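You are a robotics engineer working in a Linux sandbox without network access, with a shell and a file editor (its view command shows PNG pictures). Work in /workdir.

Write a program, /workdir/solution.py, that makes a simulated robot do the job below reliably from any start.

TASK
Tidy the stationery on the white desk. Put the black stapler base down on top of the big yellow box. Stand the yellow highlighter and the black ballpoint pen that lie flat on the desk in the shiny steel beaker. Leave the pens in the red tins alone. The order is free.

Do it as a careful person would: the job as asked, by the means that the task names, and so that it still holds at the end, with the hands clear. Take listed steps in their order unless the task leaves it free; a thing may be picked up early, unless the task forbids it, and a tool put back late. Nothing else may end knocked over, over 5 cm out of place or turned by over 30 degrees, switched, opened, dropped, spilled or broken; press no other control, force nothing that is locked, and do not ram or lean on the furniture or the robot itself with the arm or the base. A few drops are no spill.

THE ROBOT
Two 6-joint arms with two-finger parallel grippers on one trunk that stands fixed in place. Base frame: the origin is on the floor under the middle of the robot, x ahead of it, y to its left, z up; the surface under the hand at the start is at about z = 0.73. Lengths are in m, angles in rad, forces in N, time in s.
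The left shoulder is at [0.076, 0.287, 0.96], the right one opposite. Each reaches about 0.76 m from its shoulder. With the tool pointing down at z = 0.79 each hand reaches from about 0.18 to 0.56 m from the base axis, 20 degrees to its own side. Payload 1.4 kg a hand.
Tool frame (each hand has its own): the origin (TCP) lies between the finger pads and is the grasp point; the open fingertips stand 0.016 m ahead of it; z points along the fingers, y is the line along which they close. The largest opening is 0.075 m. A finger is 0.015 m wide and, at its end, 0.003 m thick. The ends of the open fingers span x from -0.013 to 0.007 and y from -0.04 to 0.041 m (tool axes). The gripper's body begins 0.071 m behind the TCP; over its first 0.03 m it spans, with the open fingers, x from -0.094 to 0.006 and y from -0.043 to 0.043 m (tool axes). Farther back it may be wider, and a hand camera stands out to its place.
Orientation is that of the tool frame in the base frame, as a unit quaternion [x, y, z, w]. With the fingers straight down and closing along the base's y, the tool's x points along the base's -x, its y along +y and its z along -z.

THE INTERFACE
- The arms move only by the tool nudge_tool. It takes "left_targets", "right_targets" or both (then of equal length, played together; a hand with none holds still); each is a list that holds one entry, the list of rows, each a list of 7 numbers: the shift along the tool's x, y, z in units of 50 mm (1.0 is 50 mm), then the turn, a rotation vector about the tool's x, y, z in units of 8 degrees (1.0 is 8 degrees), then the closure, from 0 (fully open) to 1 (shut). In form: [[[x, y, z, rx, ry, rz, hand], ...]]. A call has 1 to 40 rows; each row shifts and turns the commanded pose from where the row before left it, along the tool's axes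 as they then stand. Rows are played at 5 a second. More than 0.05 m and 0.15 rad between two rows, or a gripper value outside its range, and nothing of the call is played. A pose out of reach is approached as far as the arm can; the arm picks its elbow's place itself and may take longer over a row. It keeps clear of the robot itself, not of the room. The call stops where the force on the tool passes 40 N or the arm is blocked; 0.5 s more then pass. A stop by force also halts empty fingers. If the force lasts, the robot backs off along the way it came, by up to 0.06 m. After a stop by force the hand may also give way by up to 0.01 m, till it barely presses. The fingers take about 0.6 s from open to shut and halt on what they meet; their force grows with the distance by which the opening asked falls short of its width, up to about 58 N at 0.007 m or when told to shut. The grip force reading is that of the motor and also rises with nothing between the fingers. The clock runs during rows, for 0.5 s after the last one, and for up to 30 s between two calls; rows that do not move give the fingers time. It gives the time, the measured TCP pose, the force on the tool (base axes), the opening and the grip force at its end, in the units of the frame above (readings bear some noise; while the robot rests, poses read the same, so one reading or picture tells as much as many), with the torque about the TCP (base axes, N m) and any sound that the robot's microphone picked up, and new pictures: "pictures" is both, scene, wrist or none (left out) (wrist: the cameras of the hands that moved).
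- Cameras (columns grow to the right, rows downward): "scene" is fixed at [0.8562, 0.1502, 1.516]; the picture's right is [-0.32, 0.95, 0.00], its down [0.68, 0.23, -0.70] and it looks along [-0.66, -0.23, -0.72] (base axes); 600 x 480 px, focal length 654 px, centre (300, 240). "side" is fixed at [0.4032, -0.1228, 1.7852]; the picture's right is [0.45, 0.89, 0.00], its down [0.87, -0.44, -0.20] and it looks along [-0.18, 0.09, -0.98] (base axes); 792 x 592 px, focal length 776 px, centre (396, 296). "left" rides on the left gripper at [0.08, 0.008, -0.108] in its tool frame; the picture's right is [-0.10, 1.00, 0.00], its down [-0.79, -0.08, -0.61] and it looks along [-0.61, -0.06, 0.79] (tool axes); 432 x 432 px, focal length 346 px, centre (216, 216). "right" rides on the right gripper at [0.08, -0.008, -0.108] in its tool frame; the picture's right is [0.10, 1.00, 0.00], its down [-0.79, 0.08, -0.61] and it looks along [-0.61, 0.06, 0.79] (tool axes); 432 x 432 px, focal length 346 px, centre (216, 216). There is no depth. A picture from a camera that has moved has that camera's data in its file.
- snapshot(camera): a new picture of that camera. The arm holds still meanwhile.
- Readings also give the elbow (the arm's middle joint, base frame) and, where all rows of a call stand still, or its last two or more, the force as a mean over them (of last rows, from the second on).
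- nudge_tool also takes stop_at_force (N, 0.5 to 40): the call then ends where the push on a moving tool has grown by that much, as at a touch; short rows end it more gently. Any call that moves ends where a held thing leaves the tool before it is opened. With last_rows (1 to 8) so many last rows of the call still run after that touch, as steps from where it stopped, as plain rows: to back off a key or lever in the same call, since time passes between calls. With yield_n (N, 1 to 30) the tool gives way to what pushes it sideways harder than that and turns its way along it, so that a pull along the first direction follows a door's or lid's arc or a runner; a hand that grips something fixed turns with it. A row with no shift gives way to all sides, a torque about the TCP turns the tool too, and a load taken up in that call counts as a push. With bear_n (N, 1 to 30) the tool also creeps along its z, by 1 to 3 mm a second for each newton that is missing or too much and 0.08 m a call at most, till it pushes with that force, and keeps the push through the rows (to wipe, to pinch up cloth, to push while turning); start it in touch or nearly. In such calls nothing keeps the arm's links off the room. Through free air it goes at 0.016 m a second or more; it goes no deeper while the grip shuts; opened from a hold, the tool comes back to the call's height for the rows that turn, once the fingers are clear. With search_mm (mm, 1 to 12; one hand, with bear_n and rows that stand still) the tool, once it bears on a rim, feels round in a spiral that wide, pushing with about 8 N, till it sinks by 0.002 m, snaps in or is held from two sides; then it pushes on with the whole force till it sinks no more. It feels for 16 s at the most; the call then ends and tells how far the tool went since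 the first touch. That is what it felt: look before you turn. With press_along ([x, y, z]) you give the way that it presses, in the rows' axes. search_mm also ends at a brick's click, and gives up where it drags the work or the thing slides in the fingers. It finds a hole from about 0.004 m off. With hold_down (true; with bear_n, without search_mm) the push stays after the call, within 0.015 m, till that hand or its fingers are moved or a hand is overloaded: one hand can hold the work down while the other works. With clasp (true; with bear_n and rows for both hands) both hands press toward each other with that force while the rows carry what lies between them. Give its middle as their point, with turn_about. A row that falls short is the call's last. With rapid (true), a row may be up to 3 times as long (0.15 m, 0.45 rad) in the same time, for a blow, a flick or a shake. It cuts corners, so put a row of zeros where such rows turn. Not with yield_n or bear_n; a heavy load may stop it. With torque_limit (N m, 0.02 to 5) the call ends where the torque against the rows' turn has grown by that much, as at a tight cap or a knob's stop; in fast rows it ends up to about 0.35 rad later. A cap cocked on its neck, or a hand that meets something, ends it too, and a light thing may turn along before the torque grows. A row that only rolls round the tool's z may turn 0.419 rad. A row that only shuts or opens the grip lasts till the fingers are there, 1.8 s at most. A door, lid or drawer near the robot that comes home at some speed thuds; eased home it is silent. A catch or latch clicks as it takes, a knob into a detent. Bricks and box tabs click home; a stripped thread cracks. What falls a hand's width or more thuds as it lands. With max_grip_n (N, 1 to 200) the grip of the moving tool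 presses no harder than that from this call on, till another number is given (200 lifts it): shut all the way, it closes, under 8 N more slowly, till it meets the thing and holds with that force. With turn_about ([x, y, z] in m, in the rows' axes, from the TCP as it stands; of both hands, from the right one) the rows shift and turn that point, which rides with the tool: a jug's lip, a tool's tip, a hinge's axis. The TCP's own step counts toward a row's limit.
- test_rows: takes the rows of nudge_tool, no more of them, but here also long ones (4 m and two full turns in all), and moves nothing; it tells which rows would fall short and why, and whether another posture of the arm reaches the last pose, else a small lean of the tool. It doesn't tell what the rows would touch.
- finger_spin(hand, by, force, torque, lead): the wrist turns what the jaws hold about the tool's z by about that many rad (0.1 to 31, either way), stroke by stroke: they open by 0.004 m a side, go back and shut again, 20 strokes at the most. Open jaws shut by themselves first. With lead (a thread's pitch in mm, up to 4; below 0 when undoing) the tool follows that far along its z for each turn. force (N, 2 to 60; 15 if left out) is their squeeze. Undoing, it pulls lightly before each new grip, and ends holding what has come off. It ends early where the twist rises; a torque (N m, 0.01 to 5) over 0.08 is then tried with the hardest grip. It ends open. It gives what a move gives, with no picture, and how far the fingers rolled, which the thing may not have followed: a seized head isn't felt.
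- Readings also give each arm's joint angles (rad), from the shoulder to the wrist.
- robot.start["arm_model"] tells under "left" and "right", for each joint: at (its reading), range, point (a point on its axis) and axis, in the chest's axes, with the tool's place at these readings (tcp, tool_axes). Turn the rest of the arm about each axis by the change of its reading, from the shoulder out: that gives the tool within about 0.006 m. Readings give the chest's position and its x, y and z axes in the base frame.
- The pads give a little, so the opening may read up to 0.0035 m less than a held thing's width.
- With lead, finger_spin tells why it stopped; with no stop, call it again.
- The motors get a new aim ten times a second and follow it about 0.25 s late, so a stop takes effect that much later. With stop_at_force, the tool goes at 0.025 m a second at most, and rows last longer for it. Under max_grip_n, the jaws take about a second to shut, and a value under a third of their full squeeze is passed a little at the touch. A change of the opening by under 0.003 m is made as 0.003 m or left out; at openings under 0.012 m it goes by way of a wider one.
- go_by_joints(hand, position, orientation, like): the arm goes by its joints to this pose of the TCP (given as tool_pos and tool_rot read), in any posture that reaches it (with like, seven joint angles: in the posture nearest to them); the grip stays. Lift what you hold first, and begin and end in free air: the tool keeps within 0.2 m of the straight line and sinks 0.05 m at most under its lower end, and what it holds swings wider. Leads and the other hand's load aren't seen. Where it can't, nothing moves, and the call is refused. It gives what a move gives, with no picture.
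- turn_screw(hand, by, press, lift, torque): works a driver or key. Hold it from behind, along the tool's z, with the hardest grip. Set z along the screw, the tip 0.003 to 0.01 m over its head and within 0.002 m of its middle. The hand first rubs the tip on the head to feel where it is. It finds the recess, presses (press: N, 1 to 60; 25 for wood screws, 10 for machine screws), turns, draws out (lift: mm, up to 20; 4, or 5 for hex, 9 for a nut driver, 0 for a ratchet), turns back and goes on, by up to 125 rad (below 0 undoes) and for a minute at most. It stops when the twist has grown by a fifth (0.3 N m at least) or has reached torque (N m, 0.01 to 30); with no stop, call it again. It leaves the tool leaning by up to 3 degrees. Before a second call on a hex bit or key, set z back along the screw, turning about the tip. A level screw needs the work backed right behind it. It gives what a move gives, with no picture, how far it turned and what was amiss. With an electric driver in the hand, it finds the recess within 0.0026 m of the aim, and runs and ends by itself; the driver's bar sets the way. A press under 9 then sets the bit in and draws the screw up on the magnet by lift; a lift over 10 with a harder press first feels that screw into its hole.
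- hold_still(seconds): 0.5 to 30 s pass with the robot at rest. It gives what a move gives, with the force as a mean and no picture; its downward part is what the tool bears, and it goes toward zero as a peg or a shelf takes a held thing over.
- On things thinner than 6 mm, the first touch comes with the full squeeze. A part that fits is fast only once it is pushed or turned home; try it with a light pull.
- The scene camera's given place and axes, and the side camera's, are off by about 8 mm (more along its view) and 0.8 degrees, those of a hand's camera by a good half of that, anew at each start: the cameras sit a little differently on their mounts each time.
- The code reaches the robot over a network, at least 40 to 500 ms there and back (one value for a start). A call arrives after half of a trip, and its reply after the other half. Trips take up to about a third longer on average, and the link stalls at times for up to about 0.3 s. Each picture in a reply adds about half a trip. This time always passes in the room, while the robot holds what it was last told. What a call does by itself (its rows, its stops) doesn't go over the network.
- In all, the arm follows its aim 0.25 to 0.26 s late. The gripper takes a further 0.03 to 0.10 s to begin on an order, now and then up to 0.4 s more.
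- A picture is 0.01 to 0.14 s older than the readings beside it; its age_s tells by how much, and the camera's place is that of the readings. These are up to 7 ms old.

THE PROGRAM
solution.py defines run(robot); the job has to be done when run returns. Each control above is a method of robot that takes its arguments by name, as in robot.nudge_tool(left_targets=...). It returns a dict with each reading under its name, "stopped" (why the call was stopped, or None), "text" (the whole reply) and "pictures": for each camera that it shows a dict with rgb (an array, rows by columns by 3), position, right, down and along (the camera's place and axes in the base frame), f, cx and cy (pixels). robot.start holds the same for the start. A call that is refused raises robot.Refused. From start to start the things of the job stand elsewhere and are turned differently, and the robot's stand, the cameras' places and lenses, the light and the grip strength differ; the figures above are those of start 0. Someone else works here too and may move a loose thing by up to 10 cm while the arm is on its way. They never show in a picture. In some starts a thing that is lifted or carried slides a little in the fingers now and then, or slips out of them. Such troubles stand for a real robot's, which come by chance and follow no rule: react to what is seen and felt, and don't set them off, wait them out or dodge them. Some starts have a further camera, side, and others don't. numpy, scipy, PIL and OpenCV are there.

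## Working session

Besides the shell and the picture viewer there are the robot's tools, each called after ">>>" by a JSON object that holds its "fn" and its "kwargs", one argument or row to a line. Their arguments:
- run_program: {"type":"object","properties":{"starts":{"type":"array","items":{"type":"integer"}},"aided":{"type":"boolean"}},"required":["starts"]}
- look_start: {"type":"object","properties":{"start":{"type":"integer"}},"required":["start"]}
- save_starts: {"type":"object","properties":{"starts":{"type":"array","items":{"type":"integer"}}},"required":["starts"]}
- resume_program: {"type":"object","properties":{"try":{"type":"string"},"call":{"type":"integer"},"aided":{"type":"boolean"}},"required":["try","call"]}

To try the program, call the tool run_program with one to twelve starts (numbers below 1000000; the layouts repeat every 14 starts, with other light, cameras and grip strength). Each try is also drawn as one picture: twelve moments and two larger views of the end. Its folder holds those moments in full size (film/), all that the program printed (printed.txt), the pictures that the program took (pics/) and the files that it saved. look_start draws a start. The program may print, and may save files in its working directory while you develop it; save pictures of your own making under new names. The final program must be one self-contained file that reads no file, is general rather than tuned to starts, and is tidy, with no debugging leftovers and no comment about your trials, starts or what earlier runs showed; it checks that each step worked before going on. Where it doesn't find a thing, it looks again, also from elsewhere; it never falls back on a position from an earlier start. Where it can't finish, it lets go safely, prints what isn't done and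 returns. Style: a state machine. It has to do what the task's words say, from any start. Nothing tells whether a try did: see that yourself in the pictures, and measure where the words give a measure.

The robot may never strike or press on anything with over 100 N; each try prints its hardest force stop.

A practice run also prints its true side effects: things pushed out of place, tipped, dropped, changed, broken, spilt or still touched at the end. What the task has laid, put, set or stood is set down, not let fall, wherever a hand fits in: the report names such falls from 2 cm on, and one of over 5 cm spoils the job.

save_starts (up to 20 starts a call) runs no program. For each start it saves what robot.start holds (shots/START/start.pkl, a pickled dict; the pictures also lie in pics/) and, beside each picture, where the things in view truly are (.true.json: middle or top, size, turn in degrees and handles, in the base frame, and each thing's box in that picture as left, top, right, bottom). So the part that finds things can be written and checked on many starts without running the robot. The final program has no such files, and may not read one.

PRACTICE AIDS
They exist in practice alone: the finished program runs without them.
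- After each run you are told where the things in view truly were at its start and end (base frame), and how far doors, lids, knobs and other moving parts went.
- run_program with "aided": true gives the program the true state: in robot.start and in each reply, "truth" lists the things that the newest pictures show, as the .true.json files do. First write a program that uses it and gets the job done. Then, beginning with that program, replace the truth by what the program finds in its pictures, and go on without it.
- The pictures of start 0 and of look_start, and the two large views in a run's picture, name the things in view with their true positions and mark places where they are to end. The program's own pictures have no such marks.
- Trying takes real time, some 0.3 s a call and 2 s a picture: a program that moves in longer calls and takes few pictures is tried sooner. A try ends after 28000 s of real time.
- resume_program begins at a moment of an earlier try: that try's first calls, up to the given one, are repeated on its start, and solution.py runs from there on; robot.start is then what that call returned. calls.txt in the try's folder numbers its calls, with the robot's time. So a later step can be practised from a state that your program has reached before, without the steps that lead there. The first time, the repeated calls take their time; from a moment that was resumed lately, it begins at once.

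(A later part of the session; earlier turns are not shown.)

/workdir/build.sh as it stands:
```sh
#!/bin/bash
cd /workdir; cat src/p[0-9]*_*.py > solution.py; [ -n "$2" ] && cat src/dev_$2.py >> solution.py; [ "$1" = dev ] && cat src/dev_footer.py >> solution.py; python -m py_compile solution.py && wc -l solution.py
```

```bash
cd /workdir && cat src/p6_job.py
```

```text
# ---------------------------------------------------------------------------- the job

# Poses of the left tool (x, y, z, yaw and tilt in degrees); the right one mirrors them.
PARKED = (0.21, 0.49, 0.99, 35, -5)
TOUR = np.array([(0.46, 0.26, 0.97, 0, -8), (0.42, 0.26, 0.97, -75, 0), (0.42, 0.14, 0.94, -90, 15),
                 (0.3, 0.12, 0.93, -15, -25), (0.4, 0.06, 0.96, 45, -5), (0.3, 0.06, 0.98, -10, 0),
                 (0.28, 0.2, 0.99, 0, 0)])
DETOURS = (0, 0, 0, 0, 0), (0.02, 0.1, 0, 15, -5), (-0.04, 0.03, 0.01, -15, -10)
ORDER = HIGHLIGHTER, BALLPOINT, STAPLER
MOST_GRASPS, MOST_SEARCHES, MOST_CORRECTIONS, MOST_TROUBLES = 6, 3, 5, 15
STUCK = 0.014
FIRM_GRIP, LIGHT_GRIP = 200, 25     # N; the light one doesn't work the stapler


def station(arm, x, y, z, yaw, tilt):
    return Pose(np.array([x, y * arm.side, z]),
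                about_z(yaw * DEGREE * arm.side) @ about_y(tilt * DEGREE) @ FINGERS_DOWN)


class Job:
    """The state machine: each state is a method that returns the next state."""

    def __init__(self, robot):
        self.driver = Driver(robot)
        self.rig = self.driver.rig
        self.desk = None
        self.views = []                          # taken since the last change on the desk
        self.thing = self.arm = self.stop = None
        self.held = None                         # the held thing's pose in the tool frame
        self.source = self.berth = None          # where it lay, and where it is to rest on its way
        self.released = set()
        self.grasps, self.searches = Counter(), Counter()
        self.surveys = self.corrections = self.troubles = 0

    # -- moving

    def go(self, arm, goal, opening=None):
        """Takes a hand, and what it holds, to a pose, clear of what is on the desk."""
        driver, joints = self.driver, arm.joints(goal)
        if joints is None:
            raise Trouble(f'the {arm.name} hand cannot reach its goal')
        load = (self.thing, self.held) if self.held else None
        path = plan_path(self.desk, arm, driver.joints(arm.name), joints, driver.opening(arm.name), load)
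        driver.travel(arm.name, path, STEADY if load else BRISK, opening)

    def rise(self, height):
        """Lifts the working hand straight up, as far as it can go."""
        tool = self.driver.tool(self.arm.name)
        for part in (1, 0.7, 0.4):
            goal = tool.shifted(UP * height * part)
            if self.arm.leeway(self.arm.joints(goal)) > 0:
                self.driver.ease(self.arm.name, goal, GENTLE)
                break

    def sink(self, goal, pace, opening=None):
        """Lowers the working hand to a pose, and gives by how much something has held it up."""
        driver, hand = self.driver, self.arm.name
        driver.ease(hand, goal, pace, opening)
        return min(driver.tool(hand).at[2] - goal.at[2], -driver.lag(hand)[2])

    def draw_back(self):
        self.rise(np.clip(self.stop.hover.at[2] - self.driver.tool(self.arm.name).at[2], 0.01, 0.14))

    def let_go(self):
        self.held = None
        self.driver.grip(self.arm.name, max(self.stop.opening, self.driver.asked[self.arm.name]))

    def park(self, arm):
        if length(self.driver.tool(arm.name).at - station(arm, *PARKED).at) > 0.03:
            self.go(arm, station(arm, *PARKED), FULL_OPENING)

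    # -- looking

    def tour(self, arm, count):
        """Adds the hand's views of its side of the desk, from other places each time."""
        for pose in TOUR + DETOURS[count % len(DETOURS)]:
            with suppress(Trouble):
                self.driver.play(arm.name, [station(arm, *pose)], BRISK, FULL_OPENING)
            self.views += self.driver.look(arm.name)
        with suppress(Trouble):
            self.driver.play(arm.name, [station(arm, *PARKED)], BRISK)

    def look_closely(self, arm, goal):
        """Adds the hand's view of the top of the box or the beaker."""
        if goal.name in self.desk.poses:
            top = self.desk.poses[goal.name].at + UP * (goal.size[2] / 2 + 0.015)
            tool = plan_vantage(self.desk, arm, top)
            if tool:
                self.go(arm, tool, FULL_OPENING)
                self.views += self.driver.look(arm.name)

    def look(self):
        return self.driver.look(self.arm.name, *self.rig.fixed)

    # -- checking

    def movement(self, thing, views):
        """Notes where a thing is now and gives how far it moved; None if it is no longer there."""
        result = locate(thing, views, self.desk.poses, self.desk.bare)
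        if result.sure:
            return self.desk.note(thing, result.pose)
        return None if result.refuted else 0

    def take_stock(self, views):
        """Notes where all the things are, and forgets those that are no longer where they were."""
        desk, poses = self.desk, self.desk.poses
        for name, thing in THINGS.items():
            if not (thing in PENS and desk.done(thing)):
                result = locate(thing, views, poses, desk.bare)
                if result and result.sure:
                    desk.note(thing, result.pose)
                elif result and result.refuted:
                    poses.pop(name, None)
            gone = name not in poses and (thing in self.released or self.searches[thing])
            if thing in PENS and BEAKER.name in poses and (gone or desk.done(thing)):
                pose = find_standing(thing, poses[BEAKER.name], views)
                if pose:
                    poses[name] = pose

    def holding(self):
        width = abs(self.held.axes[1]) @ self.thing.size
        return 0.55 * width < self.driver.opening(self.arm.name) < 1.2 * width + 0.002

    def check_grip(self):
        if not self.holding():
            raise Trouble(f'the {self.thing.name} is not in the hand')

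    def check_hold(self):
        """Sees how the thing sits in the hand now, and gives the views."""
        self.check_grip()
        views, tool = self.look(), self.driver.tool(self.arm.name)
        self.held = fit_held(self.thing, tool, self.held, views)
        self.desk.poses[self.thing.name] = tool.then(self.held)
        return views

    def correct(self, state):
        """Goes back to an earlier state, but not for ever."""
        self.corrections += 1
        if self.corrections > MOST_CORRECTIONS:
            raise Trouble(f'the hand does not get in line with the {self.thing.name}')
        return state

    # -- states

    def survey(self):
        """Looks at the desk from many sides, and calibrates the arms and cameras on it."""
        for hand, arm in self.rig.arms.items():
            with suppress(Trouble):
                self.driver.play(hand, [station(arm, *PARKED)], BRISK)
        self.views += self.driver.look(*self.rig.fixed)
        for arm in self.rig.arms.values():
            self.tour(arm, self.surveys)
        self.surveys += 1
        poses = calibrate(self.rig, self.views)
        if len(poses) < len(THINGS) and self.surveys < len(DETOURS):
            return self.survey
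        self.desk, self.views = Desk(poses, self.views), []
        return self.inspect

    def inspect(self):
        """With both hands out of the way, sees how things stand."""
        for arm in self.rig.arms.values():
            self.park(arm)
        views, self.views = self.views + self.driver.look(*self.rig.fixed), []
        self.take_stock(views)
        return self.choose

    def choose(self):
        """Picks the next thing, the hand for it and the grasp."""
        desk = self.desk
        for thing in ORDER:
            if desk.done(thing) or self.grasps[thing] >= MOST_GRASPS:
                continue
            if thing.name in desk.poses and goal_of(thing).name in desk.poses:
                task = desk, self.rig.arms.values(), thing, desk.poses[thing.name]
                plan = plan_grasp(*task) or plan_relay(*task)
                if plan:
                    self.thing, (self.arm, self.stop, self.berth) = thing, plan
                    self.grasps[thing] += 1
                    self.corrections = 0
                    return self.approach
            elif self.searches[thing] < MOST_SEARCHES:
                self.thing = thing
                return self.search
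        return self.finish

    def search(self):
        """Looks for what is missing with the hands' cameras."""
        for arm in self.rig.arms.values():
            self.look_closely(arm, goal_of(self.thing))
            self.park(arm)
            self.tour(arm, self.searches[self.thing] + 1)
        self.searches[self.thing] += 1
        return self.inspect

    def approach(self):
        self.go(self.arm, self.stop.hover, FULL_OPENING)
        return self.descend

    def descend(self):
        """Goes down round the thing in stages, and before each next one sees that it's still there."""
        thing = self.thing
        grasp = self.desk.poses[thing.name].inverse().then(self.stop.tool)
        lowest = 0 if thing is STAPLER else -0.003
        for heights, leeway in (((), 0.015), ((0.05,), 0.008), ((0.018, lowest), 0.008)):
            tool = self.desk.poses[thing.name].then(grasp)
            for height in heights:
                pace = GENTLE if height > 0.02 else SLOW
                if self.sink(tool.shifted(UP * height), pace, self.stop.opening) > STUCK:
                    raise Trouble(f'the hand does not get down to the {thing.name}')
            way = self.movement(thing, self.look())
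            if way is None:
                raise Trouble(f'the {thing.name} is no longer there')
            if way > leeway:
                self.draw_back()
                return self.correct(self.aim_anew)
        return self.take

    def aim_anew(self):
        """Plans the grasp again for a thing that has been moved."""
        thing, plan = self.thing, None
        if self.movement(thing, self.look()) is not None:
            plan = plan_grasp(self.desk, [self.arm], thing, self.desk.poses[thing.name])
        if not plan or plan.grasp.cost > self.stop.cost + 4:
            return self.inspect
        _, self.stop, self.berth = plan
        return self.approach

    def take(self):
        """Grips the thing and lifts it."""
        driver, hand = self.driver, self.arm.name
        self.source = self.desk.poses[self.thing.name]
        driver.grip(hand, 0, max_grip_n=LIGHT_GRIP if fallen(self.thing, self.source) else FIRM_GRIP)
        self.held = pinched(driver.tool(hand).inverse().then(self.source))
        self.check_grip()
        self.rise(0.04)
        self.check_grip()
        return self.lay_down if self.berth else self.carry

    def plan_stop(self):
        desk, arm, thing = self.desk, self.arm, self.thing
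        stop = plan_release(desk, arm, thing, self.held, self.driver.joints(arm.name), WORST_COST)
        if not stop:
            raise Trouble(f'there is no way to put down the {thing.name}')
        self.stop = stop if thing is STAPLER else way_in(desk, arm, thing, self.held, stop)

    def carry(self):
        """Brings the thing over its goal, and there looks at both of them again."""
        thing = self.thing
        self.plan_stop()
        self.go(self.arm, self.stop.hover)
        if self.movement(goal_of(thing), self.check_hold()) is None:
            raise Trouble(f'the {goal_of(thing).name} is no longer there')
        self.plan_stop()
        step = self.driver.tool(self.arm.name).inverse().then(self.stop.hover)
        if length(step.at) > 0.03 or length(turn_of(step.axes)) > 0.3:
            return self.correct(self.carry)
        return self.lower

    def lower(self):
        """Sets the thing down in stages, and sees that nothing is in its way."""
        thing, stop = self.thing, self.stop
        if thing is STAPLER:
            shifts = [UP * 0.016, UP * -0.004]
        else:
            shifts = [stop.away, stop.away - UP * 0.008, *np.linspace(stop.away - UP * 0.04, 0, 4)]
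        for shift in shifts:
            lag = self.sink(stop.tool.shifted(shift), SLOW)
            self.check_grip()
            if lag > STUCK:
                if thing is STAPLER or shift[2] + lag > 0.035:
                    raise Trouble(f'the {thing.name} has met something')
                break
        self.desk.poses[thing.name] = self.driver.tool(self.arm.name).then(self.held)
        if (self.movement(goal_of(thing), self.look()) or 0) > 0.015:
            self.draw_back()
            return self.correct(self.carry)
        return self.release

    def release(self):
        """Lets go and draws back. The thing only counts as put away once it is seen there."""
        thing = self.thing
        self.released.add(thing)
        try:
            self.let_go()
            self.rise(max(self.stop.away[2], 0.07))
            self.look_closely(self.arm, goal_of(thing))
            self.park(self.arm)
        finally:
            del self.desk.poses[thing.name]
        return self.inspect

    def lay_down(self):
        """Lays the held thing down at its berth: back where it was, or where it is easier to take."""
        self.go(self.arm, self.berth.then(self.held.inverse()).shifted(UP * 0.03))
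        self.check_hold()
        self.stop = berth_stop(self.thing, self.held, self.berth)
        for height in (0.016, -0.002):
            if self.sink(self.stop.tool.shifted(UP * height), SLOW) > STUCK:
                break
        self.let_go()
        self.driver.ease(self.arm.name, self.stop.hover, SLOW)
        self.desk.poses[self.thing.name] = self.berth
        self.park(self.arm)
        del self.desk.poses[self.thing.name]
        return self.inspect

    def recover(self):
        """After trouble, gets the working hand empty and free."""
        self.views = []
        if self.held:
            self.driver.grip(self.arm.name, 0)
            if self.holding():
                self.draw_back()
                self.berth = self.source
                return self.lay_down
            self.desk.poses.pop(self.thing.name, None)
        if self.arm:
            self.let_go()
            self.draw_back()
        return self.inspect

    def give_up(self):
        """Leaves the hand empty and raised, as far as that can still be done."""
        if self.held:
            self.berth = self.source
            with suppress(Trouble):
                self.lay_down()
        if self.arm:
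            with suppress(Trouble):
                self.let_go()
                self.draw_back()
        return self.finish

    def finish(self):
        for thing in ORDER:
            if not self.desk.done(thing):
                where = 'on' if thing is STAPLER else 'in'
                print(f'Not done: the {thing.name} is not seen {where} the {goal_of(thing).name}.')


def run(robot):
    job = Job(robot)
    state = job.survey
    while state:
        try:
            state = state()
        except Trouble as trouble:
            print(f'Trouble: {trouble}.')
            job.troubles += 1
            state = job.recover if job.troubles < MOST_TROUBLES else job.give_up
```

```bash
cd /workdir && cat src/dev_accident.py && cat src/dev_footer.py && cat src/p4_planning.py
```

```text
import os
ORDER = STAPLER,
_carry = Job.carry


def _accident(self):
    if getattr(self, 'dropped', 0):
        return _carry(self)
    self.dropped = 1
    seed = int(''.join(c for c in os.getcwd().split('start')[-1] if c.isdigit()) or 0)
    self.plan_stop()
    arm, driver = self.arm, self.driver
    path = plan_path(self.desk, arm, driver.joints(arm.name), arm.joints(self.stop.hover), driver.opening(arm.name), (self.thing, self.held))
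    path = np.vstack([np.linspace(a, b, 6)[1:] for a, b in zip(path, path[1:])])
    box = self.desk.poses[BOX.name]
    out = [length(np.maximum(abs(box.inner(arm.pose(j).then(self.held).at))[:2] - BOX.size[:2] / 2, 0)) for j in path]
    k = int(np.argmax(np.array(out) < (0.004, 0.01, 0.02)[seed % 3]))
    driver.travel(arm.name, path[:k + 1], STEADY)
    driver.grip(arm.name, FULL_OPENING)
    self.rise(0.05)
    raise Trouble('accident')


Job.carry = _accident


# ---- dev only
import pickle, traceback, functools
_run = run
NOSIDE = False


class _Rec:
    def __init__(self, robot):
        self._r, self.start, self.Refused, self.log = robot, robot.start, robot.Refused, []
        if NOSIDE:
            self.start = dict(robot.start, pictures={k: v for k, v in robot.start['pictures'].items() if k != 'side'})

    def __getattr__(self, name):
        def call(**kw):
            r = getattr(self._r, name)(**kw)
            self.log.append((name, kw, r))
            return r
        return call


def _trace(owner, name, show, before=False):
    f = owner[name] if isinstance(owner, dict) else getattr(owner, name)

    @functools.wraps(f)
    def g(*a, **k):
        if before:
            print(name, len(a[0].driver.robot.log))
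        r = f(*a, **k)
        if show:
            print('  ' + name, show(r, *a))
        return r
    owner.__setitem__(name, g) if isinstance(owner, dict) else setattr(owner, name, g)


for _n in 'survey inspect choose search approach descend aim_anew take carry lower release lay_down recover give_up finish'.split() + list(globals().get('_MORE', ())):
    _trace(Job, _n, None, True)
_trace(Job, 'sink', lambda r, job, goal, *a: f'{((job.driver.tool(job.arm.name).at - goal.at) * 1000).round()} {r * 1000:.0f}')
_trace(globals(), 'locate', lambda r, t, *a: f'{t.name} ' + (f'{r.pose.at.round(3)} up {r.pose.axes[2, 2]:.2f} {r.in_sight:.2f} {r.quality:.2f}' if r else 'None'))
_trace(globals(), 'find_standing', lambda r, t, *a: f'{t.name} {r and r.at.round(3)}')
_trace(globals(), 'fit_held', lambda r, t, tool, held, v: f'{held.at.round(3)} -> {r.at.round(3)} turn {length(turn_of(held.axes.T @ r.axes)):.2f}')
_trace(globals(), 'plan_grasp', lambda r, d, arms, t, *a: f'{t.name} ' + (f'{r[0].name} {r[1].cost:.1f} open {r[1].opening:.3f} {r[2] and r[2].at.round(2)}' if r else 'None'))


def run(robot):
    rec = _Rec(robot)
    import sys
    out, sys.stdout = sys.stdout, open('dev.txt', 'w')
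    try:
        _run(rec)
    except Exception:
        traceback.print_exc(file=sys.stdout)
        print('CRASH', file=out)
    finally:
        sys.stdout.close()
        sys.stdout = out
        pickle.dump((rec.start, rec.log), open('rec.pkl', 'wb'))


# ---------------------------------------------------------------------------- planning

PEN_INSET = 0.017
PEN_OPENING = 0.034
PEN_RELEASE = 0.012
SNUG = 0.018
PEN_HOVER = 0.028
HOVER = 0.08 * UP
FAR_LIMIT = 0.71
WORST_COST = 25
BETWEEN_HANDS = np.array([0.36, 0.03])
WELL_SEEN = np.array([-0.045, 0, 0.14])
TRUNK = Pose(np.array([0, 0, 0.88]), np.eye(3)), np.array([0.33, 0.9, 0.09])


def goal_of(thing):
    return BOX if thing is STAPLER else BEAKER


def from_block(pose, size, points):
    """How far the points are outside a block; below zero inside it."""
    beyond = abs(pose.inner(points)) - size / 2
    return length(np.maximum(beyond, 0)) + np.minimum(beyond.max(1), 0)


def from_beaker(pose, points):
    """How far the points are from the beaker's wall, inside or outside it."""
    wall = np.interp(points[:, 2], [DESK, BEAKER_RIM], [0.028, 0.037])
    return np.hypot(length(points[:, :2] - pose.at[:2]) - wall,
                    np.maximum(points[:, 2] - BEAKER_RIM, 0)) - 0.001


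def balls_along(one, other, radius, count):
    return np.c_[np.linspace(one, other, count), np.full(count, radius)]


def carried(pose, balls):
    return np.c_[pose.outer(balls[:, :3]), balls[:, 3]]


@lru_cache
def gripper_balls(opening):
    """The gripper as balls (x, y, z, radius) in the tool frame."""
    levels = np.r_[0.016:-0.076:-0.007]
    back, thick = (np.interp(levels, [-0.058, -0.01, 0.016], values)
                   for values in ([-0.092, -0.03, -0.013], [0.02, 0.008, 0.003]))
    finger = np.vstack([block(np.linspace(x, 0.007, int(-x / 0.012) + 2), (0, y), (z,))
                        for x, y, z in zip(back, thick, levels)]) + [0, opening / 2, 0]
    points = np.vstack([finger, finger * [1, -1, 1]])
    palm = block(np.linspace(-0.079, -0.009, 4), np.linspace(-0.035, 0.035, 4), [-0.086])
    camera = block([-0.01, 0.01], [-0.015, 0.015], [-0.01, 0.01]) + HAND_CAMERA
    return np.vstack([np.c_[part, np.full(len(part), radius)]
                      for part, radius in ((points, 0), (palm, 0.018), (camera, 0.014))])


def thing_balls(thing):
    """A thing as balls in its own frame."""
    if thing is STAPLER:
        return np.vstack([balls_along([-0.06, 0, z], [0.06, 0, z], 0.02, 7) for z in (-0.009, 0.011)])
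    end = [(thing.size[0] - thing.size[1]) / 2, 0, 0]
    return balls_along(np.negative(end), end, thing.size[1] / 2, 14)


def arm_balls(arm, joints, opening):
    tool, capsules = arm.body(joints)
    return np.vstack([carried(tool, gripper_balls(round(opening, 3))),
                      *[balls_along(*capsule, 4) for capsule in capsules[1:]]])


def shortfall(value, wanted):
    """A cost that begins where the value falls below the wanted one and is 4 at zero."""
    return 4 * max(0, 1 - value / wanted) ** 2


class Desk:
    """What is known of the desk: the things' poses, and where other things lie in the way."""

    def __init__(self, poses, views):
        self.poses = poses
        bodies = [bulk(THINGS[name], pose) for name, pose in poses.items()]
        plans = [view.plan(DESK + 0.005, view.without(bodies)) for view in views]
        seen = sum(plan['seen'] for plan in plans)
        bare = sum(plan['seen'] * (1 - plan['other']) for plan in plans)
        taken = (bare < 0.4 * seen).astype(np.uint8)
        taken = cv2.morphologyEx(taken, cv2.MORPH_CLOSE, np.ones((7, 7)))
        off_desk = (taken[:, abs(GRID[0, :, 1]) < 0.25].mean(1) > 0.6) & (GRID[:, 0, 0] < 0.45)
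        edge = np.flatnonzero(off_desk).max(initial=0)
        places = np.c_[GRID.reshape(-1, 2), np.full(taken.size, DESK)]
        shaded = np.any([from_block(pose, THINGS[name].size, places) < 0.022
                         for name, pose in poses.items()], 0).reshape(taken.shape)
        taken[:edge + 6] = 0
        _, blobs = cv2.connectedComponents(cv2.morphologyEx(taken, cv2.MORPH_OPEN, np.ones((3, 3))))
        solid = np.bincount(blobs.ravel(), (np.where(shaded, -0.5, 1) * (blobs > 0)).ravel()) > 20
        taken = solid[blobs].astype(np.uint8)
        self.gap = CELL * cv2.distanceTransform(1 - taken, cv2.DIST_L2, 5)
        depth = CELL * cv2.distanceTransform(taken, cv2.DIST_L2, 5)
        self.clutter = DESK + np.minimum(0.04, 0.017 + 0.6 * depth)
        self.bare = self.gap > 0.01
        self.bare[:edge] = False

    def note(self, thing, pose):
        """Notes where a thing is now, with what it holds, and gives how far its ends have moved."""
        before = self.poses.get(thing.name, pose)
        if thing is BEAKER:
            pose = Pose(pose.at, before.axes)
        elif pose.axes[:, 0] @ before.axes[:, 0] < 0:
            pose = pose.slid([0, 0, np.pi])
        for other in (STAPLER, *PENS):
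            if goal_of(other) is thing and self.done(other):
                self.poses[other.name] = pose.then(before.inverse()).then(self.poses[other.name])
        self.poses[thing.name] = pose
        return length(pose.outer(thing.ends) - before.outer(thing.ends)).max()

    def done(self, thing):
        """Whether a pen stands in the beaker, or the stapler on its base on the box."""
        pose, goal = self.poses.get(thing.name), self.poses.get(goal_of(thing).name)
        if pose is None or goal is None:
            return False
        if thing in PENS:
            return abs(pose.axes[2, 0]) > 0.7 and length(pose.at[:2] - goal.at[:2]) < 0.03
        overhang = abs(goal.inner(pose.outer(thing.ends))) - BOX.size / 2
        return pose.axes[2, 2] > 0.97 and pose.at[2] > BOX_TOP and overhang[:, :2].max() < 0.012

    def room(self, balls, ignore=()):
        """The least distance between these balls and anything on or round the desk."""
        points, cells = balls[:, :3], cell_of(balls)
        gaps = [np.maximum(self.gap[cells], points[:, 2] - self.clutter[cells]),
                points[:, 2] - DESK + 0.015, FAR_LIMIT - points[:, 0], from_block(*TRUNK, points)]
        for name, pose in self.poses.items():
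            if name not in ignore:
                gaps.append(from_beaker(pose, points) if name == BEAKER.name
                            else from_block(pose, THINGS[name].size, points))
        return np.min(np.min(gaps, 0) - balls[:, 3])


class Stop(NamedTuple):
    """Where a tool takes or leaves a thing, the shift to where it hovers, and how wide it opens."""
    cost: float
    tool: Pose
    away: np.ndarray
    opening: float

    @property
    def hover(self):
        return self.tool.shifted(self.away)


def reach_cost(arm, *tools):
    """What it costs to reach these poses; infinite where the arm can't."""
    leeway = min(arm.leeway(arm.joints(tool)) for tool in tools)
    return shortfall(leeway, 0.2) if leeway > 0.02 else np.inf


def stapler_grasps(pose):
    """Ways to take the stapler by its sides or, if it lies on one of them, near its hinge."""
    snug = STAPLER.size[1] + SNUG
    for turn, tilt in product((0, np.pi), range(-30, 31, 10)):
        frame = about_z(heading(pose.axes[:, 0]) + turn)
        pitched = about_y(tilt * DEGREE) @ FINGERS_DOWN
        if fallen(STAPLER, pose):
            at = pose.outer(np.array([0.045, 0, -0.004])) + UP * 0.008
            yield Stop((tilt / 15) ** 2, Pose(at, frame @ pitched), HOVER, FULL_OPENING)
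            continue
        for roll, along in product(range(-14, 15, 7), (0, -0.015, 0.015, -0.04, 0.04)):
            cost = (tilt / 25) ** 2 + (roll / 7) ** 2 + abs(along) / 0.012
            axes = frame @ about_x(roll * DEGREE) @ pitched
            for more, height, opening in (0, 0.004, FULL_OPENING), (1.5, 0.004, snug), (3, 0.014, snug):
                at = pose.outer(np.array([along + 0.003, 0, height]))
                yield Stop(cost + more, Pose(at, axes), HOVER, opening)


def pen_grasps(thing, pose):
    """Ways to take a pen near one end, fingertips on the desk."""
    tips = np.vstack([finger[:4] for finger in fingers(thing.size[1])])
    floor = pose.at[2] - thing.size[2] / 2
    for end, side, tilt, roll in product((1, -1), (1, -1), (0, 9, 18, 27, 35), range(-21, 22, 7)):
        if side == 1 and tilt > 30:
            continue
        frame = about_z(heading(-end * pose.axes[:, 0])) @ about_x(roll * DEGREE)
        axes = frame @ about_y(-tilt * DEGREE) @ np.diag([side, -side, -1])
        offsets = tips @ axes.T
        pinch = np.average(offsets, 0, np.exp(-offsets[:, 2] / 0.005)) @ frame[:, 0]
        inset = PEN_INSET + (0.008 if end < 0 else 0)
        at = pose.at - frame[:, 0] * (thing.size[0] / 2 - inset + pinch)
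        at += frame[:, 2] * (floor - at[2] - offsets[:, 2].min()) / frame[2, 2]
        cost = (roll / 12) ** 2 + (tilt / 45) ** 2 + 0.3 * (side < 0) + 0.5 * (end < 0)
        yield Stop(cost, Pose(at, axes), HOVER, PEN_OPENING)


def stapler_stops(desk, held):
    """Ways to stand the held stapler on the middle of the box."""
    box = desk.poses[BOX.name]
    for turn, skew in product((0, np.pi), (0, -15, 15, -30, 30)):
        goal = STAPLER.lying(*box.at[:2], heading(box.axes[:, 0]) + turn + skew * DEGREE, BOX_TOP)
        yield Stop((skew / 15) ** 2, goal.then(held.inverse()), UP * 0.03, FULL_OPENING)


def pen_stops(desk, thing, held):
    """Ways to hold a pen, its long end first, just above the beaker's floor."""
    down = held.axes[:, 0] * np.sign(held.at @ held.axes[:, 0])
    foot = held.at + down * thing.size[0] / 2
    across = np.cross(down, [0, 1, 0])
    across /= length(across)
    in_tool = np.c_[down, np.cross(across, down), across]
    middle = desk.poses[BEAKER.name].at
    shared = any(desk.done(pen) for pen in PENS if pen is not thing)
    asides = [(0, 0), *ring(0.014 if shared else 0.006, 0, 8 if shared else 4)[:, :2]]
    for azimuth, lean in product(range(0, 360, 15), (-15, -8, 0, 8, 15)):
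        frame = about_z(azimuth * DEGREE) @ about_y((90 - lean) * DEGREE)
        axes = frame @ in_tool.T
        if axes[2, 2] > 0.01 - down[2]:
            continue
        for gap, aside in product((0.006, 0.012, 0.018, 0.026, 0.036), asides):
            place = np.r_[middle[:2] + aside + frame[:2, 0] * 0.04, BEAKER_FLOOR + gap]
            yield Stop((gap / 0.016) ** 2, Pose(place - axes @ foot, axes),
                       UP * (BEAKER_RIM + PEN_HOVER - place[2]), thing.size[1] + PEN_RELEASE)


def berth_stop(thing, held, berth):
    """The way to lay a held thing down at this pose."""
    tool = berth.then(held.inverse())
    return Stop(0, tool, -0.06 * tool.axes[:, 2], abs(held.axes[1]) @ thing.size + SNUG)


def way_in(desk, arm, thing, held, stop):
    """The stop with its hovering place moved to where the pen's foot has most room to enter."""
    ends = stop.tool.then(held).outer(thing.ends)
    foot = ends[ends[:, 2].argmin()]
    choices = [(-1, stop)]
    for mouth in disc(0.027, BEAKER_RIM, 0.0045) + desk.poses[BEAKER.name].at * [1, 1, 0]:
        aside = (mouth - foot) * [1, 1, 0]
        other = stop._replace(away=stop.away + aside)
        if reach_cost(arm, other.hover) < np.inf:
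            room = desk.room(balls_along(mouth + UP * 0.02, mouth, thing.size[1] / 2, 4), [thing.name])
            choices.append((min(room, 0.02) - 0.25 * length(aside), other))
    return max(choices, key=lambda choice: choice[0])[1]


def plan_release(desk, arm, thing, held, joints, limit, berth=None):
    """The best stop at which to let go of a held thing, at its goal or else at the berth; or None."""
    if berth:
        stops = [berth_stop(thing, held, berth)]
    else:
        stops = stapler_stops(desk, held) if thing is STAPLER else pen_stops(desk, thing, held)
    best = None
    for stop in sorted(stops, key=lambda stop: stop.cost):
        if stop.cost >= limit:
            break
        cost = stop.cost + reach_cost(arm, stop.tool, stop.hover)
        if cost >= limit:
            continue
        there = arm.joints(stop.tool)
        cost += 0.15 * length(there - joints)
        if thing in PENS and cost < limit:
            balls = carried(stop.tool.then(held), thing_balls(thing))
            cost += shortfall(desk.room(balls, [thing.name]), 0.012)
        if cost < limit:
            cost += 2 * shortfall(desk.room(arm_balls(arm, there, stop.opening), [thing.name]), 0.012)
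        if cost < limit:
            best, limit = stop._replace(cost=cost), cost
    return best


class Plan(NamedTuple):
    """The arm and the grasp for a thing, and its berth on the way if it can't go straight to its goal."""
    arm: Arm
    grasp: Stop
    berth: Pose | None


def plan_grasp(desk, arms, thing, pose, berth=None):
    """The best plan for taking a thing from this pose to its goal or to the berth, or None."""
    if fallen(thing, pose) and not berth:
        return None
    choices = []
    for arm, grasp in product(arms, stapler_grasps(pose) if thing is STAPLER else pen_grasps(thing, pose)):
        cost = grasp.cost + reach_cost(arm, grasp.tool, grasp.hover)
        if cost < WORST_COST:
            room = desk.room(arm_balls(arm, arm.joints(grasp.tool), grasp.opening), [thing.name])
            choices.append((cost + 2 * shortfall(room, 0.014), arm, grasp))
    best, least, tried = None, WORST_COST, []
    for cost, arm, grasp in sorted(choices, key=lambda choice: choice[0]):
        held = pinched(grasp.tool.inverse().then(pose))
        if cost >= least or any(arm is other and np.allclose(held.axes[:, 0], way, atol=0.01)
                                and length(held.at - at) < 0.008 for other, at, way in tried):
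            continue
        tried.append((arm, held.at, held.axes[:, 0]))
        release = plan_release(desk, arm, thing, held, arm.joints(grasp.tool), least - cost, berth)
        if release:
            least = cost + release.cost
            best = Plan(arm, grasp._replace(cost=least), berth)
    return best


def free_places(desk, thing):
    """For each direction, the thing's pose on a free part of the desk between the hands."""
    for yaw in np.arange(0, 2 * np.pi, 30 * DEGREE):
        choices = []
        for shift in disc(0.21, 0, 0.035):
            place = thing.lying(*(BETWEEN_HANDS + shift[:2]), yaw)
            balls = carried(place, thing_balls(thing))
            room = desk.room(carried(place.shifted(UP * 0.03), thing_balls(thing)), [thing.name])
            if room > 0.025 and desk.bare[cell_of(balls)].all():
                choices.append((length(shift) - 5 * room, place))
        if choices:
            yield min(choices, key=lambda choice: choice[0])[1]


def ledges(box, pose):
    """Poses that all but right the fallen stapler on the box, a finger under its overhanging hinge end."""
    lean = Pose(UP * 0.004, about_x(np.sign(pose.axes[2, 1]) * 13 * DEGREE))
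    for side, aside, skew in product(range(4), (0, -1, 1), (0, -20, 20)):
        deep, wide = np.roll(BOX.size[:2] / 2, side)
        edge = box.outer(about_z(side * np.pi / 2) @ [deep, aside * (wide - 0.04), 0])
        yaw = heading(box.axes[:, 0]) + side * np.pi / 2 + skew * DEGREE
        yield STAPLER.lying(*(edge - 0.023 * about_z(yaw)[:, 0])[:2], yaw, BOX_TOP).then(lean)


def plan_relay(desk, arms, thing, pose):
    """A plan that brings a thing to a berth from which it can go to its goal, or None."""
    best, least = None, np.inf
    for berth in ledges(desk.poses[BOX.name], pose) if fallen(thing, pose) else free_places(desk, thing):
        first = plan_grasp(desk, arms, thing, pose, berth)
        second = first and first.grasp.cost < least and plan_grasp(desk, arms, thing, berth)
        if second and first.grasp.cost + second.grasp.cost < least:
            best, least = first, first.grasp.cost + second.grasp.cost
    return best


def plan_vantage(desk, arm, point):
    """A tool pose from which the hand's camera looks at a point slantwise from above, or None."""
    choices = []
    for yaw, tilt in product(range(-120, 61, 15), (-15, -25, -35)):
        axes = about_z(arm.side * yaw * DEGREE) @ about_y(tilt * DEGREE) @ FINGERS_DOWN
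        tool = Pose(point - axes @ WELL_SEEN, axes)
        cost = reach_cost(arm, tool) + ((yaw + 90) / 45) ** 2 + ((tilt + 35) / 15) ** 2
        if cost < WORST_COST and desk.room(arm_balls(arm, arm.joints(tool), FULL_OPENING)) > 0.03:
            choices.append((cost, tool))
    return min(choices, key=lambda choice: choice[0], default=(0, None))[1]


def plan_path(desk, arm, start, goal, opening, load=None):
    """Postures that lead to the goal posture, over what stands in between."""
    thing, held = load or (None, None)
    best = None
    for first, second in sorted(product((0, 0.04, 0.08, 0.13, 0.18), repeat=2),
                                key=lambda lifts: lifts[0] + 2.5 * lifts[1]):
        corners = [start, arm.joints(arm.pose(start).shifted(UP * first)),
                   arm.joints(arm.pose(goal).shifted(UP * second)), goal]
        if any(lift and arm.leeway(joints) < 0.02 for lift, joints in zip((first, second), corners[1:])):
            continue
        path = np.vstack([np.linspace(one, other, int(abs(other - one).max() / 0.06) + 2)[1:]
                          for one, other in zip(corners, corners[1:])])
        rooms = []
        for joints in (start, *path):
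            balls = arm_balls(arm, joints, opening)
            if thing:
                balls = np.vstack([balls, carried(arm.pose(joints).then(held), thing_balls(thing))])
            rooms.append(desk.room(balls, [thing.name] if thing else []))
        lack = min(0.022, rooms[0] - 0.002, rooms[-1] - 0.002) - min(rooms)
        if best is None or lack < best[0]:
            best = lack, path
        if lack <= 0:
            break
    return best[1]
```

```bash
cd /workdir && cat src/p3b_finding.py src/p5_driving.py
```

```text
# ---------------------------------------------------------------------------- finding again

def disc(radius, height, step):
    return np.vstack([ring(r, height, max(1, round(2 * np.pi * r / step)))
                      for r in np.arange(0, radius + 1e-6, step)])


MOUTH, FLOOR = disc(0.033, BEAKER_RIM, 0.003), disc(0.021, BEAKER_FLOOR, 0.007)


def over(box):
    """The cells of the grid that lie over the box."""
    return np.all(abs((GRID - box.at[:2]) @ box.axes[:2, :2]) < BOX.size[:2] / 2, -1)


def on_side(pose, side):
    """The stapler rolled over onto one of its sides."""
    return Pose(pose.at - UP * (STAPLER.size[2] - STAPLER.size[1]) / 2, pose.axes @ about_x(side * np.pi / 2))


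def fallen(thing, pose):
    """Whether the stapler lies on its side."""
    return thing is STAPLER and pose.axes[2, 2] < 0.65


def refit(thing, pose, views, poses):
    """Fits a thing near the pose where it is expected."""
    return fit(thing, pose, sights_of(thing, views, poses, below=pose.at[2]))


def fit_leaning(pose, sights):
    """The best fit for the stapler near a level pose, if it leans against something there."""
    def move(start, step):
        return Pose(start.at + step[:3], about(step[3:]) @ start.axes)

    leans = [Pose(UP * 0.03, about_y(side * 0.45)) for side in (1, -1)]
    leans += [Pose(UP * 0.01, about_x(side * 0.7)) for side in (1, -1)]
    level = STAPLER.lying(*pose.at[:2], heading(pose.axes[:, 0]))
    guesses = [level.slid([0, 0, turn]).then(lean) for turn, lean in product((0, np.pi), leans)]
    for keep in (4, 2, 1):
        fits = [fit(STAPLER, guess, sights, move, [0.02] * 3 + [0.3] * 3) for guess in guesses]
        fits.sort(key=lambda result: -result.evidence)
        guesses = [result.pose for result in fits[:keep]]
    return fits[0]


def locate(thing, views, poses, bare):
    """The best fit for a thing that lies on the bare part of the desk or on the box, or None."""
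    results = []
    floors = [(DESK, bare)]
    if thing in (STAPLER, BALLPOINT) and BOX.name in poses:
        floors.append((BOX_TOP, over(poses[BOX.name])))
    for floor, where in floors:
        sights = sights_of(thing, views, poses, below=floor)
        for _, _, pose in agreeing(thing, sights, floor, where)[:2]:
            guesses = [pose, on_side(pose, 1), on_side(pose, -1)] if thing is STAPLER else [pose]
            fits = [fit_either_way(thing, guess, sights) for guess in guesses]
            results += [one for one in fits if where[cell_of(one.pose.outer(thing.points))].mean() > 0.6]
    if thing.name in poses:
        results.append(refit(thing, poses[thing.name], views, poses))
    if thing is STAPLER and not any(result.sure for result in results):
        sights = sights_of(thing, views, poses, below=BOX_TOP)
        for _, _, pose in agreeing(thing, sights, DESK + 0.025, bare, least=0.6)[:2]:
            results.append(fit_leaning(pose, sights))
    return max(results, key=lambda result: result.evidence, default=None)


def lit_top(view, tops):
    """For each of these places, how well the view shows the highlighter's lit end there."""
    face = view.camera.project(tops[:, None] + np.vstack([ring(0.0015, 0, 6), ring(0.006, 0, 6)]))
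    shine = np.mean((sample(view.tones[HIGHLIGHTER.tone], face) * sample(view.clear, face)).clip(0) ** 2, 1)
    return shine / max(shine.max(), 60 ** 2)


def dark_end(view, beaker, tops, ways):
    """For each of these tops and directions, how well the view shows a dark end beyond the rim."""
    eye, project = view.camera.frame.at, view.camera.project
    shaft = tops[:, None] - ways[:, None] * np.linspace(0.003, 0.03, 10)[:, None]
    across = np.cross(ways, (tops - eye) / length(tops - eye)[:, None])
    broadside = length(across)[:, None] + 1e-6
    middle, *sides = (sample(view.grey, project(shaft + (aside * across / broadside)[:, None]))
                      for aside in (0, 0.008, -0.008))
    beyond = sample(view.grey, project(tops + ways * 0.006 / broadside))
    crossing = shaft + (eye - shaft) * (BEAKER_RIM - shaft[..., 2:]) / (eye[2] - shaft[..., 2:])
    seen = (length(crossing[..., :2] - beaker.at[:2]) > 0.04) * sample(view.clear, project(shaft))
    stripe = np.mean(seen * broadside * ramp(middle / (np.minimum(*sides) + 1), 0.75, 0.5), 1)
    return 1.5 * stripe * ramp(middle[:, 2] / (beyond + 1), 0.8, 0.6)


def find_standing(pen, beaker, views):
    """The pose of a pen that the views show standing in the beaker, or None."""
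    mouths, feet = (np.array(points) for points in zip(*product(MOUTH, FLOOR)))
    ways = (mouths - feet) / length(mouths - feet)[:, None]
    propped = length(mouths[:, :2]) > 0.034 - pen.size[1] * 0.7
    oddness = length(feet[:, :2] - mouths[:, :2] * np.where(propped, -0.2, 1)[:, None])
    tops = beaker.at * [1, 1, 0] + feet + ways * pen.size[0]
    scores = np.array([lit_top(view, tops) if pen is HIGHLIGHTER else dark_end(view, beaker, tops, ways)
                       for view in views])
    best = np.argmax(scores.mean(0) - 4 * oddness * (pen is HIGHLIGHTER))
    if scores[:, best].max() < 0.5:
        return None
    way = ways[best]
    return Pose(tops[best] - way * pen.size[0] / 2, about_z(heading(way)) @ about_y(-np.arcsin(way[2])))


def pinched(held):
    """A thing's pose in the tool frame once the closing fingers have lined it up between them."""
    across = held.axes[:, 1 + abs(held.axes[1, 1:]).argmax()]
    return Pose(held.at * [1, 0, 1], about(np.cross(across, [0, np.sign(across[1]), 0])) @ held.axes)


def fit_held(thing, tool, held, views):
    """Where a held thing sits in the tool frame, now that it may have slid between the fingers."""
    def slide(pose, step):
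        moved = Pose(np.array([step[0], 0, step[1]]), about_y(step[2]))
        return tool.then(moved).then(tool.inverse()).then(pose)

    sights = [(view, view.clear) for view in views]
    same = fit(thing, tool.then(held), sights, slide, (0.004, 0.004, 0.05))
    steps = product((-0.015, 0, 0.015), (0.003,), np.arange(-1.2, 1.21, 0.15))
    best = max((fit(thing, slide(tool.then(held), step), sights, slide, (0.01, 0.01, 0.1)) for step in steps),
               key=lambda result: result.evidence)
    if best.sure and best.evidence > same.evidence + 0.12 + 4 * length(best.pose.at - same.pose.at):
        return tool.inverse().then(best.pose)
    return tool.inverse().then(same.pose) if same.sure else held


# ---------------------------------------------------------------------------- driving

BRISK, STEADY, GENTLE, SLOW = 0.036, 0.02, 0.013, 0.008     # m a row, or 3.6 times that in rad


class Trouble(Exception):
    """A step didn't go as planned."""


class Driver:
    """Moves the arms and takes pictures, and keeps the newest readings."""

    def __init__(self, robot):
        self.robot, self.reading, self.rig = robot, robot.start, Rig(robot.start)
        self.aims = {hand: arm.read_pose(self.joints(hand)) for hand, arm in self.rig.arms.items()}
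        self.asked = dict.fromkeys(self.aims, FULL_OPENING)

    def joints(self, hand):
        return np.delete(self.reading[hand + '_joint angles'], 2)

    def opening(self, hand):
        return self.reading[hand + '_width']

    def tool(self, hand):
        return self.rig.arms[hand].pose(self.joints(hand))

    def lag(self, hand):
        """How far the commanded place lies ahead of the hand."""
        return self.aims[hand].at - self.rig.arms[hand].read_pose(self.joints(hand)).at

    def play(self, hand, aims, pace, opening=None, **options):
        """Leads the commanded pose through these poses, which are given as the motors read."""
        if opening is not None:
            self.asked[hand] = opening
        closure = float(np.clip(1 - self.asked[hand] / FULL_OPENING, 0, 1))
        aims = [self.aims[hand], *aims]
        spans = [max(length(other.at - one.at), length(turn_of(one.axes.T @ other.axes)) / 3.6) + 1e-6
                 for one, other in zip(aims, aims[1:])]
        marks = np.r_[0, np.cumsum(spans)]
        times = np.linspace(0, marks[-1], int(marks[-1] / pace) + 2)
        places = interp1d(marks, [aim.at for aim in aims], axis=0)(times)
        turns = Slerp(marks, Rotation.from_matrix([aim.axes for aim in aims]))(times).as_matrix()
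        poses = [Pose(*pair) for pair in zip(places, turns)]
        steps = [one.inverse().then(other) for one, other in zip(poses, poses[1:] + poses[-1:])]
        rows = [[*(step.at / 0.05).tolist(), *(turn_of(step.axes) / (8 * DEGREE)).tolist(), closure]
                for step in steps]
        for first in range(0, len(rows), 40):
            options[hand + '_targets'] = [rows[first:first + 40]]
            try:
                self.reading = self.robot.nudge_tool(**options)
            except self.robot.Refused as refusal:
                self.aims[hand] = poses[first]
                raise Trouble(f'a move of the {hand} hand was refused: {refusal}')
            if self.reading['stopped'] or 'out of reach' in self.reading['text']:
                self.aims[hand] = self.rig.arms[hand].read_pose(self.joints(hand))
                raise Trouble(f"the {hand} hand was stopped: {self.reading['stopped'] or 'out of reach'}")
        self.aims[hand] = aims[-1]

    def travel(self, hand, path, pace, opening=None):
        """Goes through these postures."""
        self.play(hand, [self.rig.arms[hand].read_pose(joints) for joints in path], pace, opening)

    def ease(self, hand, goal, pace, opening=None):
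        """Goes straight to a true pose, allowing for how far the arm trails its command."""
        arm, aim = self.rig.arms[hand], self.aims[hand]
        joints = arm.joints(goal)
        if joints is None:
            raise Trouble(f'the {hand} hand cannot reach its goal')
        wanted, now = arm.read_pose(joints), arm.read_pose(self.joints(hand))
        lag = self.lag(hand)
        lag *= min(1, 0.012 / (length(lag) + 1e-9))
        self.play(hand, [Pose(wanted.at + lag, aim.axes @ now.axes.T @ wanted.axes)], pace, opening)

    def grip(self, hand, opening, **options):
        """Moves the fingers alone and waits for them."""
        self.play(hand, [self.aims[hand]], SLOW, opening, **options)
        self.reading = self.robot.hold_still(seconds=0.6)

    def look(self, *cameras):
        """New views from these cameras."""
        postures = {hand: (self.joints(hand), self.opening(hand)) for hand in self.rig.arms}
        return [View(self.rig, name, self.robot.snapshot(camera=name)['pictures'][name], postures)
                for name in cameras]
```

```bash
cd /workdir && ./build.sh dev accident && cat tools/stap.py && ls runs | tail -12
```

```text
1647 solution.py
import pickle,sys
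for run in sys.argv[1:]:
    st,L=pickle.load(open(f'/workdir/runs/{run}/rec.pkl','rb'));print('==',run);last=None
    for i,(n,kw,r) in enumerate(L):
        tr={t['name']:t for t in r.get('truth',[])}
        if 'stapler' in tr and 'left_tool_pos' in r:
            t=tr['stapler'];s=(t['centre'],t['yaw'],t['tilt'])
            if s!=last:
                h='left' if 'left_targets' in kw or (n!='nudge_tool' and r['left_tool_pos'][2]<r['right_tool_pos'][2]) else 'right'
                print(i,n[:4],h[0],[round(x,3) for x in r[h+'_tool_pos']],round(r[h+'_width'],3),r[h+'_grasp_force'],*s,(r['stopped'] or '')[-70:-40])
            last=s
010_start23
010_start25
010_start26
010_start27
011_start0
011_start1
011_start2
011_start3
011_start4
011_start5
011_start7
011_start8
```

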